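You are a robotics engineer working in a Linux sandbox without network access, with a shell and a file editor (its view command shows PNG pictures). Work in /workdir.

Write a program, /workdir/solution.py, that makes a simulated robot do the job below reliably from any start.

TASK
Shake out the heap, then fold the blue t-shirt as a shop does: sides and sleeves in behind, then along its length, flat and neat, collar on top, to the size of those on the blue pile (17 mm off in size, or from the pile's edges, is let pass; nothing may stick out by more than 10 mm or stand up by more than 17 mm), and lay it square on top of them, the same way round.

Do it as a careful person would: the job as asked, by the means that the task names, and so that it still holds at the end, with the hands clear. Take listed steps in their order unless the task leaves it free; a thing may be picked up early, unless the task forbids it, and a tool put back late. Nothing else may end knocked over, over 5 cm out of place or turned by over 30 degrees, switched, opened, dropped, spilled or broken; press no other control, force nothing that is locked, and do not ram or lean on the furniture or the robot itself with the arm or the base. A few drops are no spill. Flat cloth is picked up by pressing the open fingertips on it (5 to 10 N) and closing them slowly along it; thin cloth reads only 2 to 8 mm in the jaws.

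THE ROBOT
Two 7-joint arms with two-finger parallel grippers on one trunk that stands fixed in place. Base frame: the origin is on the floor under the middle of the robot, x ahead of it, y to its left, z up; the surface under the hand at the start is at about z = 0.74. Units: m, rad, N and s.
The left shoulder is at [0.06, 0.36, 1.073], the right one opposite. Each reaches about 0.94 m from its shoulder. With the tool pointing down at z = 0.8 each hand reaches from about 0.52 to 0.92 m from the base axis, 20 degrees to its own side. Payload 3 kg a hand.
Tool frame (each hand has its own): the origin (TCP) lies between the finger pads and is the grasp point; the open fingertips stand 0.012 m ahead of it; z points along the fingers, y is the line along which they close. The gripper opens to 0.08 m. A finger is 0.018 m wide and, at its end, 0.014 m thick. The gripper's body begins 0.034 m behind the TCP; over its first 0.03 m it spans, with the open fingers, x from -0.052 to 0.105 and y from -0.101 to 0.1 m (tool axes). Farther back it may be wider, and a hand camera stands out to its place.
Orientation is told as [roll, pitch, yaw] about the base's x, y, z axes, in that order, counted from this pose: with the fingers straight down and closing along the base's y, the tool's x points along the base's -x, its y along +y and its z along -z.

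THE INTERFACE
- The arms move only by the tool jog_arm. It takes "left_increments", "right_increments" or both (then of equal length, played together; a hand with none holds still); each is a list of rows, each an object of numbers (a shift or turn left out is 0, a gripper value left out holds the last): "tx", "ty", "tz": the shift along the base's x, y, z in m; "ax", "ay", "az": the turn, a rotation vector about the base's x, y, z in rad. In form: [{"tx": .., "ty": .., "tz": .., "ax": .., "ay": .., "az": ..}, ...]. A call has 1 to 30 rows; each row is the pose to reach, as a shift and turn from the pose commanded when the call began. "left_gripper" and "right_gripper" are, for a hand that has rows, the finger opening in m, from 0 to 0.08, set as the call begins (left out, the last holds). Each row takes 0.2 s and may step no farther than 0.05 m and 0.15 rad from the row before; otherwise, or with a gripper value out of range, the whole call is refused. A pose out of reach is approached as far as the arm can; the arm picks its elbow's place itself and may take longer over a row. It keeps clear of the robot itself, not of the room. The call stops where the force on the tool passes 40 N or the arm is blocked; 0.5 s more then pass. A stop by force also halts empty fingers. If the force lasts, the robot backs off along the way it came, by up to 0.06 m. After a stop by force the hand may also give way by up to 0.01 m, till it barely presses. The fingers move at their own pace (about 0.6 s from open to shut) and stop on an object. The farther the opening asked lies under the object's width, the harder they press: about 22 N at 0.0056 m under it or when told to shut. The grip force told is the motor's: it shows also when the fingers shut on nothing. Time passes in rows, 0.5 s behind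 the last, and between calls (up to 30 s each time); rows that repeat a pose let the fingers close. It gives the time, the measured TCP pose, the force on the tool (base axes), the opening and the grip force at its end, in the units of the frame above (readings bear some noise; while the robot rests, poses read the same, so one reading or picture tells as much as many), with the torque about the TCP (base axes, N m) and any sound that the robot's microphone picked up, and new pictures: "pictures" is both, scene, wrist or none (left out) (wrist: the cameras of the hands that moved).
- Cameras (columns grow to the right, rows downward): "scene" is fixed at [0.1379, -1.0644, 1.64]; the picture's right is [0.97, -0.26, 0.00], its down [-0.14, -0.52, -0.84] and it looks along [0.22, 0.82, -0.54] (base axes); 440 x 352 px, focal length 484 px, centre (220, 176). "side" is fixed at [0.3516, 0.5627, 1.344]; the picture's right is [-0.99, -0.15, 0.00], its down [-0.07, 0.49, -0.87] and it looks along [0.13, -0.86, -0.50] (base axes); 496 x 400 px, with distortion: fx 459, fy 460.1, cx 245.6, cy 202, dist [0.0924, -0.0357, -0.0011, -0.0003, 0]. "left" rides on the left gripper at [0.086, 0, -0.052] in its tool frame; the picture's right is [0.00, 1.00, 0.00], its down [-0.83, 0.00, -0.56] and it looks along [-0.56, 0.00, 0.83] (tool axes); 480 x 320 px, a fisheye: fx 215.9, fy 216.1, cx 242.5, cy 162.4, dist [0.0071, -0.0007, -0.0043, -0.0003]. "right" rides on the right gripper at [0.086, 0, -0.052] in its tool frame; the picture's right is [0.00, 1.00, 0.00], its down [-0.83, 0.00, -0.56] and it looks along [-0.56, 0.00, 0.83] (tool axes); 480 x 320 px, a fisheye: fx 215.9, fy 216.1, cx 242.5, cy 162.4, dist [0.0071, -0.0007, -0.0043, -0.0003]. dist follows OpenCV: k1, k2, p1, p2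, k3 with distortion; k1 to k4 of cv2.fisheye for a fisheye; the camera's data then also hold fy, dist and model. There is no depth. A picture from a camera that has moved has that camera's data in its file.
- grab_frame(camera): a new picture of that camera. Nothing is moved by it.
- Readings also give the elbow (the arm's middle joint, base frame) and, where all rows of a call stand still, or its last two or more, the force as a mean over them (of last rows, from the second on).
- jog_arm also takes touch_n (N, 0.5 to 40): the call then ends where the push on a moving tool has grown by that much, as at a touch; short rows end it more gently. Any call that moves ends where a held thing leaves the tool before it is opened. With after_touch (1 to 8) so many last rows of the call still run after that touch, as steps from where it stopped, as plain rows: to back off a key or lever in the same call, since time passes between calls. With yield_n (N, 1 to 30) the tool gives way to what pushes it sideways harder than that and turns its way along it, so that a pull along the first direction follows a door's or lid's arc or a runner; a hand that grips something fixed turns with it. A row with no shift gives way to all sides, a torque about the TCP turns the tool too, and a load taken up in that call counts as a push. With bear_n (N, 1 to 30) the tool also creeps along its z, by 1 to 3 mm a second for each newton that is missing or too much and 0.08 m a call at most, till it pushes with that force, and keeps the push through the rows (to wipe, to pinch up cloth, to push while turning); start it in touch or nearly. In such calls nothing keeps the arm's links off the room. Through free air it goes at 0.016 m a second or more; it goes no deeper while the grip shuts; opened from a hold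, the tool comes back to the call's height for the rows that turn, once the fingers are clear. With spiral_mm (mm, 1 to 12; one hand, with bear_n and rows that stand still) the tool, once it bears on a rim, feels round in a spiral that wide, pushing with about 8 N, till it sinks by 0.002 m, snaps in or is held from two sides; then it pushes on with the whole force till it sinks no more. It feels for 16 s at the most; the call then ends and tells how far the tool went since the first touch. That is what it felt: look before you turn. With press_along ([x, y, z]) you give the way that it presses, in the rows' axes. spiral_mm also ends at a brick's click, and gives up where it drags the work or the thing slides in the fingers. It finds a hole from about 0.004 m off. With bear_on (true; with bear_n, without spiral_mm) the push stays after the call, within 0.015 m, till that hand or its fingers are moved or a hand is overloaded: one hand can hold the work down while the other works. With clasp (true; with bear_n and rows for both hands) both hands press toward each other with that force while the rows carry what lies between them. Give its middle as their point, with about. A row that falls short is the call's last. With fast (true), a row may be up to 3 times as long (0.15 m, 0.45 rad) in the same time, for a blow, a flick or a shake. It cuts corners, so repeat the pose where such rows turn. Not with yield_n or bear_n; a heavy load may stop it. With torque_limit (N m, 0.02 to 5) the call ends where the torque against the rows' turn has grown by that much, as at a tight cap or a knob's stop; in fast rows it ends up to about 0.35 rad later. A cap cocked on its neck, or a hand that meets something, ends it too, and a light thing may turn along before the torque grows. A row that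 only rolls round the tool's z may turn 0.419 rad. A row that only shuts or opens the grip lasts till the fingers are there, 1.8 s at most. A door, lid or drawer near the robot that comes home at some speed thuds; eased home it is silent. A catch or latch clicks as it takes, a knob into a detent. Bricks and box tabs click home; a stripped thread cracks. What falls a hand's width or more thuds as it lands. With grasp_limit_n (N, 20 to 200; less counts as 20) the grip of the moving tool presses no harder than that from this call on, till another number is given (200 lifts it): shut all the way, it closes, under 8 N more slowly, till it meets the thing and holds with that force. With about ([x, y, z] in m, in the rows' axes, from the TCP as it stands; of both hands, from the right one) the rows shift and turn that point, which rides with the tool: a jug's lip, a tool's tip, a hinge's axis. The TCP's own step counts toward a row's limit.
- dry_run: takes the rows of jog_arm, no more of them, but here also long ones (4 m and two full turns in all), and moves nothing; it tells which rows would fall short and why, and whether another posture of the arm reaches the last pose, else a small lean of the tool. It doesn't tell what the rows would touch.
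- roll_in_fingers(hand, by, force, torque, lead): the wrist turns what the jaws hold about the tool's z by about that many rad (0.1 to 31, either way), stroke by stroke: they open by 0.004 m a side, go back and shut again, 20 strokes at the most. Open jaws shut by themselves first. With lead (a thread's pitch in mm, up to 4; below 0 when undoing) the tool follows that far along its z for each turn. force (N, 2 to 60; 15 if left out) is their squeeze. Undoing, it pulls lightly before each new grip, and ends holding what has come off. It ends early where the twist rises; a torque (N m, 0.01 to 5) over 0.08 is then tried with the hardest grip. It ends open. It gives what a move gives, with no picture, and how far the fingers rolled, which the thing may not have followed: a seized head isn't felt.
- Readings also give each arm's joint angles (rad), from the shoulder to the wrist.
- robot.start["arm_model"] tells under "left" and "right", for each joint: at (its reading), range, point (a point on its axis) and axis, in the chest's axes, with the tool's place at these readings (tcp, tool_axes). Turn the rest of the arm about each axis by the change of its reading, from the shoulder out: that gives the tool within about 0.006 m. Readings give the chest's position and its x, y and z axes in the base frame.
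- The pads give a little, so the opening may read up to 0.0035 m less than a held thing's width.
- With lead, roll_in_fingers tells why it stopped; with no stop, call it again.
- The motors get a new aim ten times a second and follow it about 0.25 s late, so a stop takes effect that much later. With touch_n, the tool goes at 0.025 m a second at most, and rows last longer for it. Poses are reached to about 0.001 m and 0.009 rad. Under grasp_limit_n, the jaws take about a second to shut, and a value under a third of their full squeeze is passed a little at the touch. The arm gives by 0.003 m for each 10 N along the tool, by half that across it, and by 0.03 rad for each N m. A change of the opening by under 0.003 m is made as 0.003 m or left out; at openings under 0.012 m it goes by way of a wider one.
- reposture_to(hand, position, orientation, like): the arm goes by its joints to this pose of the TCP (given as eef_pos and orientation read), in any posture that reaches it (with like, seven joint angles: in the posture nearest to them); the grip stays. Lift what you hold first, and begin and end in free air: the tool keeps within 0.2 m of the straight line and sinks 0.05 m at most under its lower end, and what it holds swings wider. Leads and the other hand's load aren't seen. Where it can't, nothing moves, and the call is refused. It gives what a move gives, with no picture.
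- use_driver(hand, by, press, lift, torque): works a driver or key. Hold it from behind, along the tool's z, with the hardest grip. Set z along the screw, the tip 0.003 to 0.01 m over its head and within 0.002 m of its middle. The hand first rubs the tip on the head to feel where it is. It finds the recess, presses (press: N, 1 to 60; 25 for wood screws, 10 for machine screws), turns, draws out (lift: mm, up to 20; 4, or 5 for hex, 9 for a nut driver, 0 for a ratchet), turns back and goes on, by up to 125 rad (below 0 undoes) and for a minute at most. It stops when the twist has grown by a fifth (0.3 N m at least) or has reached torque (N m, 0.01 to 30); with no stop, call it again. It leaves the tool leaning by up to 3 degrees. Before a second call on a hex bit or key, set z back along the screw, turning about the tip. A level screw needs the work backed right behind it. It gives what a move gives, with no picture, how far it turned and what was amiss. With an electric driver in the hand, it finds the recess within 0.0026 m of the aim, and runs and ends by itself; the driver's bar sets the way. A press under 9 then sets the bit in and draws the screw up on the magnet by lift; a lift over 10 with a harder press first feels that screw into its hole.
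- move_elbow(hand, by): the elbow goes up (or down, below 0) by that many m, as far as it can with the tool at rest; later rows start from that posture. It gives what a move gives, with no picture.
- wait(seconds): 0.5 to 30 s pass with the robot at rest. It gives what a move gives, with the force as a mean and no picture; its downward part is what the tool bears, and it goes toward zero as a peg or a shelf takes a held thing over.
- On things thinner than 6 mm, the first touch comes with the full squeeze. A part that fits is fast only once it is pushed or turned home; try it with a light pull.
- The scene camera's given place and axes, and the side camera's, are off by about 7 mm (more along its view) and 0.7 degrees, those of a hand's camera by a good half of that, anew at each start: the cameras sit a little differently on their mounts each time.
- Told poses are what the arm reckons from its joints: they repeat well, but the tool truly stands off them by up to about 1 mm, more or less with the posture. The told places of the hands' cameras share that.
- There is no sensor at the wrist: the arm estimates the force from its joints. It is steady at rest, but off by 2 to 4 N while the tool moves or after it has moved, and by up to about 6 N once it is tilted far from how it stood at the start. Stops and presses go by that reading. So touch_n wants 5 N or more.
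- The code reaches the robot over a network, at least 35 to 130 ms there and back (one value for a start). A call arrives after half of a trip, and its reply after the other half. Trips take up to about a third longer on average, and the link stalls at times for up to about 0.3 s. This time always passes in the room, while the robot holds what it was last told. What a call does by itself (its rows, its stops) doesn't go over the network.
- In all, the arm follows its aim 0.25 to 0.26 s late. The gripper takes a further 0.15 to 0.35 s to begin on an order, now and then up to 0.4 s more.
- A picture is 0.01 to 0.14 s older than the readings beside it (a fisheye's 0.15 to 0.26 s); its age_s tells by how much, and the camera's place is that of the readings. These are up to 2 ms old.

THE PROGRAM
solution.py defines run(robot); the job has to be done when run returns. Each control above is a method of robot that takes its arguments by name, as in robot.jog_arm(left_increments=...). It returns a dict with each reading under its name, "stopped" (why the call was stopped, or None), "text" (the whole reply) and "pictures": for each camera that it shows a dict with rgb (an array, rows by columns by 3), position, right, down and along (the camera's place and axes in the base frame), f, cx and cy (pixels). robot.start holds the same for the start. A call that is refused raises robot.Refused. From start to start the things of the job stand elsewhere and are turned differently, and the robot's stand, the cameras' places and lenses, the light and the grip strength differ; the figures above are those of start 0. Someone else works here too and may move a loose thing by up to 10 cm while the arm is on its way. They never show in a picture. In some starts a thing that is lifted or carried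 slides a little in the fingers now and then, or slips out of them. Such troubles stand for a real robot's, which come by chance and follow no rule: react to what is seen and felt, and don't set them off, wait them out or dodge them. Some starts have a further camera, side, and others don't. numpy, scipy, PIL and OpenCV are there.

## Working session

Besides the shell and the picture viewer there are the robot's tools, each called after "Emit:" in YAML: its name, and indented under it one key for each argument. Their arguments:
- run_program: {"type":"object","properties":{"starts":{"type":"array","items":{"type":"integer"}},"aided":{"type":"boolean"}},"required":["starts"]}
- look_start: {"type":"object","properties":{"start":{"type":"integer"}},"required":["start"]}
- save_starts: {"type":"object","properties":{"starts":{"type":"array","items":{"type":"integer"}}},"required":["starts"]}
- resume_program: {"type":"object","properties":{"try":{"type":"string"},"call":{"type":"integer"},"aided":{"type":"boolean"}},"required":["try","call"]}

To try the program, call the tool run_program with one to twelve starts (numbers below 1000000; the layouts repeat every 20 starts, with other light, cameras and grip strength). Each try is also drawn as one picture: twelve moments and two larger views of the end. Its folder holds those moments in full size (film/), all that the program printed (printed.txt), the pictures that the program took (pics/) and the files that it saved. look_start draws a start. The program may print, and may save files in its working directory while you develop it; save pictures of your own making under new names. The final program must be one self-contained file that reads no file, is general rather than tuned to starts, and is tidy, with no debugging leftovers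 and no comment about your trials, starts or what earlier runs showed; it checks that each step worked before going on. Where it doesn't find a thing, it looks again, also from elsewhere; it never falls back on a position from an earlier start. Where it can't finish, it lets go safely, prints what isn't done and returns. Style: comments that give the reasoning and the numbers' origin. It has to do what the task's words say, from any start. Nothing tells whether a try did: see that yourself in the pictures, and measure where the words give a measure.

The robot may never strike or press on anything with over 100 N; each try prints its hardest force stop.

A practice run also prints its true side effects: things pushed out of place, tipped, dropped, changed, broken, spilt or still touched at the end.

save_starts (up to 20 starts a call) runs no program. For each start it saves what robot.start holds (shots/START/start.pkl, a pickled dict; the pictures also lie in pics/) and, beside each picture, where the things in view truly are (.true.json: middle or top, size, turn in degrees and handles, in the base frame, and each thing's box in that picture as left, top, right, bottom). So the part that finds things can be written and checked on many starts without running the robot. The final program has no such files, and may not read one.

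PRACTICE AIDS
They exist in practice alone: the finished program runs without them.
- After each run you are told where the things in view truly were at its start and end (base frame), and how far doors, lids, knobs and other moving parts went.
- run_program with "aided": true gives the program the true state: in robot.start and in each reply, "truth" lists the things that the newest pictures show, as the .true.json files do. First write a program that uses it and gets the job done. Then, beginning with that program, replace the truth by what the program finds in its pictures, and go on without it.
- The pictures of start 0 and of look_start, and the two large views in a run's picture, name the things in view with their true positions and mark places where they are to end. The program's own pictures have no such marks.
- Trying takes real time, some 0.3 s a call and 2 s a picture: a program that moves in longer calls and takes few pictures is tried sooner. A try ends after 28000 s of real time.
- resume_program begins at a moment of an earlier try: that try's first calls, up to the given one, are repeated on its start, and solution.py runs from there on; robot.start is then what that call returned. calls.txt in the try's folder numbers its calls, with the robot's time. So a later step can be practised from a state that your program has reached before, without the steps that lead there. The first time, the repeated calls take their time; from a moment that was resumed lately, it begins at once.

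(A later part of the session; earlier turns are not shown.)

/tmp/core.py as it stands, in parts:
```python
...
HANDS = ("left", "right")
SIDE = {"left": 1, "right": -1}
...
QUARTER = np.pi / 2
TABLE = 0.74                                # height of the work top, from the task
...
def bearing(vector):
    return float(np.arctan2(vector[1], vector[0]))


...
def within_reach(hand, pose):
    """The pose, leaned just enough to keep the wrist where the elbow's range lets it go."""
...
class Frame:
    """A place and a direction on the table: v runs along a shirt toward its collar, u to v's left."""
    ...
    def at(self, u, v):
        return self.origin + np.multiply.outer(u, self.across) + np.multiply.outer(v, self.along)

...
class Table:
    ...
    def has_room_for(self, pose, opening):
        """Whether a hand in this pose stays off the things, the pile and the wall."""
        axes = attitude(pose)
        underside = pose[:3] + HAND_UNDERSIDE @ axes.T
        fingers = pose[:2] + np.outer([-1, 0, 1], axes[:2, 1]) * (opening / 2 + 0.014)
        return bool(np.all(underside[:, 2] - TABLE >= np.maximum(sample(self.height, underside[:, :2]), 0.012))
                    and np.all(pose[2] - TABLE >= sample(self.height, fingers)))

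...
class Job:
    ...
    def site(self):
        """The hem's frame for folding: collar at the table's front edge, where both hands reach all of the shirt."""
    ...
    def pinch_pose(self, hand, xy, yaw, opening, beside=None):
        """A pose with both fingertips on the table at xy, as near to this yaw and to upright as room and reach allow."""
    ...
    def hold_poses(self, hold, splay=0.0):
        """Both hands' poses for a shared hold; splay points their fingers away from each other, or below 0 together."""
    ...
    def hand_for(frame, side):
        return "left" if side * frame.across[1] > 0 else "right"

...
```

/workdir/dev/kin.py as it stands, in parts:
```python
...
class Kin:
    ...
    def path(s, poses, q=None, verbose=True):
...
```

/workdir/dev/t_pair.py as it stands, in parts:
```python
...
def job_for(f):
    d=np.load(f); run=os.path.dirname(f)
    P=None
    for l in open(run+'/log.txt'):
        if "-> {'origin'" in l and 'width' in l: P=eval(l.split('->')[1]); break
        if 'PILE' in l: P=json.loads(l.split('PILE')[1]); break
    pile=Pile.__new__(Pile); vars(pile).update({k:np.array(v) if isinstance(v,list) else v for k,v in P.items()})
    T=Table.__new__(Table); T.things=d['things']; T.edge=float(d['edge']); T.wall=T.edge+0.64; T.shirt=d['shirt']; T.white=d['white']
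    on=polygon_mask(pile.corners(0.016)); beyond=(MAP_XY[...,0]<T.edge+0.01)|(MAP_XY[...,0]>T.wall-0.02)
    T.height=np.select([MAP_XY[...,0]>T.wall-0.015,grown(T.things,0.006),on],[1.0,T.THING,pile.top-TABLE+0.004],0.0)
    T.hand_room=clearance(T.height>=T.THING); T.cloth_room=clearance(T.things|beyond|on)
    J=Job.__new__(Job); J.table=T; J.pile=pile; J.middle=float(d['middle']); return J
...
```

View /workdir/view/m.png

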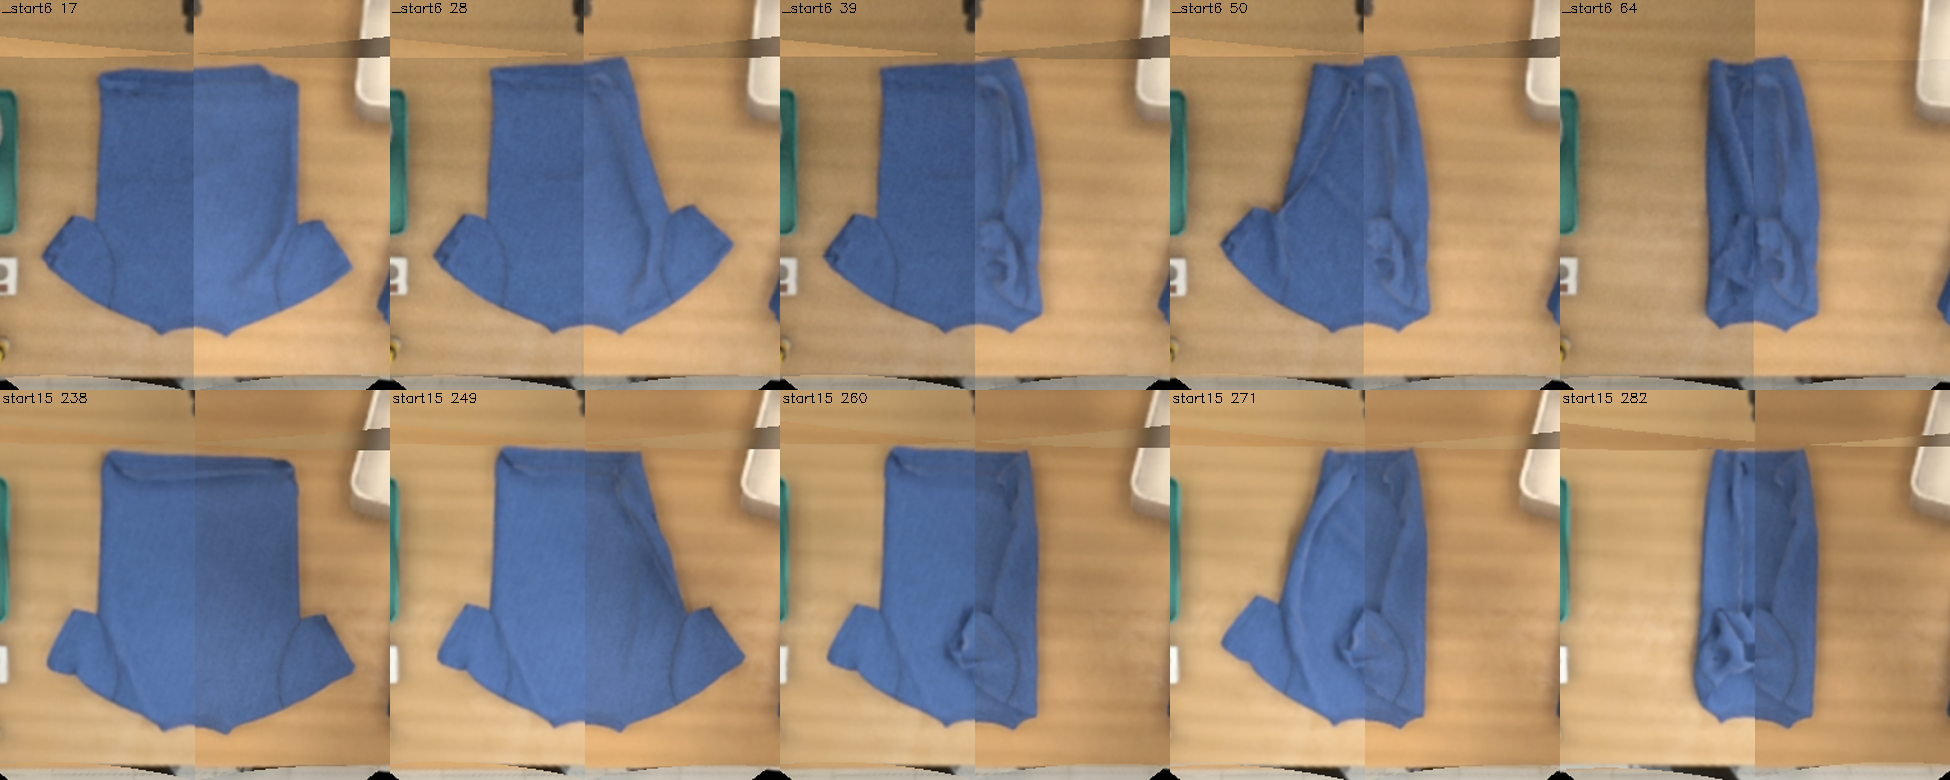

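```bash
cd /workdir; sed -i "s/if 'PILE' in l: P=json.loads(l.split('PILE')\[1\]); break/if ' PILE' in l: P=json.loads(l.split('PILE')[1]); break/" dev/t_pair.py; cat > /tmp/t.py <<'E'
import sys; sys.path[:0]=['/tmp','/workdir/dev']
from t_pair import *
for s in range(12,20):
    f=sorted(glob.glob(f'/workdir/runs/028_start{s}/map_*.npz'))[1]
    J=job_for(f); site=J.site(); T=J.table
    print(s,'pile',J.pile.origin,J.pile.top,round(J.pile.width,3),round(J.pile.length,3),round(np.degrees(bearing(J.pile.along))),'site',site.origin.round(3))
    J.twist={h:-SIDE[h]*QUARTER for h in HANDS}; end=Frame(site.origin-[0.015,0],(1,0))
    for height, splay in itertools.product((0.022, 0.032, 0.045, 0.065), (0, 0.15, 0.3, 0.45)):
        holds = [np.r_[end.at(0, v), TABLE + height, 0, 0.3] for v in (-0.04, 0)]
        if all(T.has_room_for(within_reach(hand, pose), 0.03) for hold in holds for hand, pose in J.hold_poses(hold, splay).items()): print('   lay',height,splay); break
    else: print('   lay none')
    for side in (1,-1):
        hand=J.hand_for(site,side); out=[]
        for v,us in ((0.33,np.arange(0.23,0.15,-0.01)),(0.015,np.arange(0.145,0.08,-0.01))):
            for u in us:
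                try: p=J.pinch_pose(hand,site.at(side*u,v),0,0.03)
                except Setback: continue
                if abs(np.sin(p[3]))<0.6: out.append((round(u,3),round(np.degrees(p[3])),round(float(np.linalg.norm(p[4:])),2))); break
        print('   ',hand,out)
E
python3 /tmp/t.py; grep -E 'FRAME|>>> draw_in|draw_in' runs/028_start15/log.txt | cut -c1-150 | tail -22
```

```text
12 pile [ 0.4409 -0.3246] 0.7771 0.174 0.213 7 site [0.723 0.04 ]
   lay 0.022 0.3
    right [(np.float64(0.23), 0, 0.0), (np.float64(0.145), 0, 0.0)]
    left [(np.float64(0.2), 30, 0.24), (np.float64(0.145), 0, 0.0)]
13 pile [ 0.4939 -0.4142] 0.7773 0.175 0.213 -5 site [ 0.767 -0.04 ]
   lay 0.022 0.3
    right [(np.float64(0.23), 0, 0.0), (np.float64(0.125), 0, 0.0)]
    left [(np.float64(0.18), 30, 0.16), (np.float64(0.145), 0, 0.0)]
14 pile [ 0.3958 -0.3234] 0.7775 0.177 0.216 2 site [0.723 0.04 ]
   lay 0.022 0.3
    right [(np.float64(0.23), -15, 0.0), (np.float64(0.145), 0, 0.16)]
    left [(np.float64(0.19), -15, 0.0), (np.float64(0.145), 0, 0.0)]
15 pile [ 0.4155 -0.3575] 0.777 0.175 0.214 -8 site [0.719 0.05 ]
   lay 0.022 0.3
    right [(np.float64(0.23), 0, 0.0), (np.float64(0.145), 30, 0.24)]
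    left [(np.float64(0.2), 30, 0.24), (np.float64(0.145), 0, 0.0)]
16 pile [ 0.4483 -0.3325] 0.7758 0.177 0.216 19 site [0.719 0.065]
   lay 0.022 0.45
    right [(np.float64(0.23), 0, 0.0), (np.float64(0.135), 30, 0.24)]
    left [(np.float64(0.18), 30, 0.16), (np.float64(0.145), 0, 0.0)]
17 pile [ 0.4294 -0.3386] 0.7767 0.174 0.213 6 site [0.725 0.045]
   lay 0.022 0.3
    right [(np.float64(0.23), 0, 0.0), (np.float64(0.145), 30, 0.0)]
    left [(np.float64(0.18), 0, 0.08), (np.float64(0.145), 0, 0.0)]
18 pile [ 0.4165 -0.3365] 0.7776 0.178 0.217 12 site [0.721 0.03 ]
   lay 0.022 0.3
    right [(np.float64(0.23), 0, 0.0), (np.float64(0.145), 0, 0.0)]
    left [(np.float64(0.21), 30, 0.24), (np.float64(0.145), 0, 0.0)]
19 pile [ 0.4568 -0.4077] 0.7768 0.176 0.216 -13 site [ 0.717 -0.06 ]
   lay 0.022 0.3
    right [(np.float64(0.2), 30, 0.0), (np.float64(0.145), 0, 0.0)]
    left [(np.float64(0.21), 30, 0.16), (np.float64(0.145), 0, 0.0)]
    FRAME 282 [754, 34] -1.7 [1, -1]
>>> draw_in at call 282 t=540.2 -1 [350, 102, 11]
[283] go<approach<draw_in  t=543.5 real=3330 L[0.406, 0.115, 0.93, -0.03, 0.003, -0.001] w=0.0 F=[0.5, 0.4, 1.1] R[0.451, -0.421, 1.08, 0.005, -0.002,
[284] draw_in<fold_side<fold_sides  t=545.1 real=3335 L[0.406, 0.116, 0.765, -0.031, 0.002, -0.002] w=0.0 F=[2.0, -0.9, 1.3] 
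[285] draw_in<fold_side<fold_sides  t=546.5 real=3346 L[0.406, 0.117, 0.759, -0.03, 0.003, -0.002] w=0.0 F=[0.7, 0.7, 3.3] 
[286] draw_in<fold_side<fold_sides  t=547.9 real=3357 L[0.405, 0.101, 0.758, -0.03, 0.002, -0.0] w=0.0 F=[2.1, 1.7, 5.8] 
[287] draw_in<fold_side<fold_sides  t=548.8 real=3364 L[0.405, 0.1, 0.827, -0.031, 0.002, 0.002] w=0.0 F=[2.5, 0.5, 0.4] 
    FRAME 291 [753, 35] -0.9 [1, -1]
>>> draw_in at call 291 t=551.5 -1 [350, 100, 9]
[292] go<approach<draw_in  t=553.6 real=3373 L[0.405, 0.112, 0.93, -0.014, -0.003, -0.002] w=0.0 F=[-0.2, 1.0, 1.6] R[0.45, -0.42, 1.079, 0.005, 0.0, 
[293] draw_in<fold_side<fold_sides  t=555.2 real=3377 L[0.404, 0.11, 0.765, -0.014, 0.004, -0.0] w=0.0 F=[0.5, 0.1, 1.0] 
[294] draw_in<fold_side<fold_sides  t=556.5 real=3387 L[0.405, 0.11, 0.761, -0.014, 0.004, -0.0] w=0.0 F=[1.4, -1.0, 1.2] 
[295] draw_in<fold_side<fold_sides  t=557.7 real=3396 L[0.405, 0.096, 0.758, -0.014, 0.005, -0.0] w=0.0 F=[-0.3, 0.2, 3.6] 
[296] draw_in<fold_side<fold_sides  t=558.7 real=3402 L[0.404, 0.097, 0.827, -0.014, 0.005, -0.002] w=0.0 F=[0.1, 0.8, 0.4] 
    FRAME 300 [754, 37] -0.0 [1, -1]
>>> draw_in at call 300 t=561.3 -1 [350, 99, 8]
[301] go<approach<draw_in  t=563.5 real=3416 L[0.405, 0.106, 0.93, -0.0, -0.005, 0.002] w=0.0 F=[1.3, 0.5, 0.1] R[0.45, -0.421, 1.079, 0.002, 0.004, 0
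[302] draw_in<fold_side<fold_sides  t=565.1 real=3420 L[0.404, 0.106, 0.766, 0.0, 0.002, 0.003] w=0.0 F=[-0.8, -0.7, 0.4] 
[303] draw_in<fold_side<fold_sides  t=566.4 real=3429 L[0.404, 0.107, 0.759, 0.0, 0.002, 0.003] w=0.0 F=[-0.2, -0.5, 1.1] 
[304] draw_in<fold_side<fold_sides  t=567.6 real=3438 L[0.404, 0.095, 0.758, 0.002, 0.004, 0.003] w=0.0 F=[1.0, 1.4, 2.0] 
[305] draw_in<fold_side<fold_sides  t=568.5 real=3446 L[0.404, 0.094, 0.826, 0.002, 0.004, 0.003] w=0.0 F=[1.6, 2.3, -0.4] 
    FRAME 309 [754, 36] -0.1 [1, -1]
```

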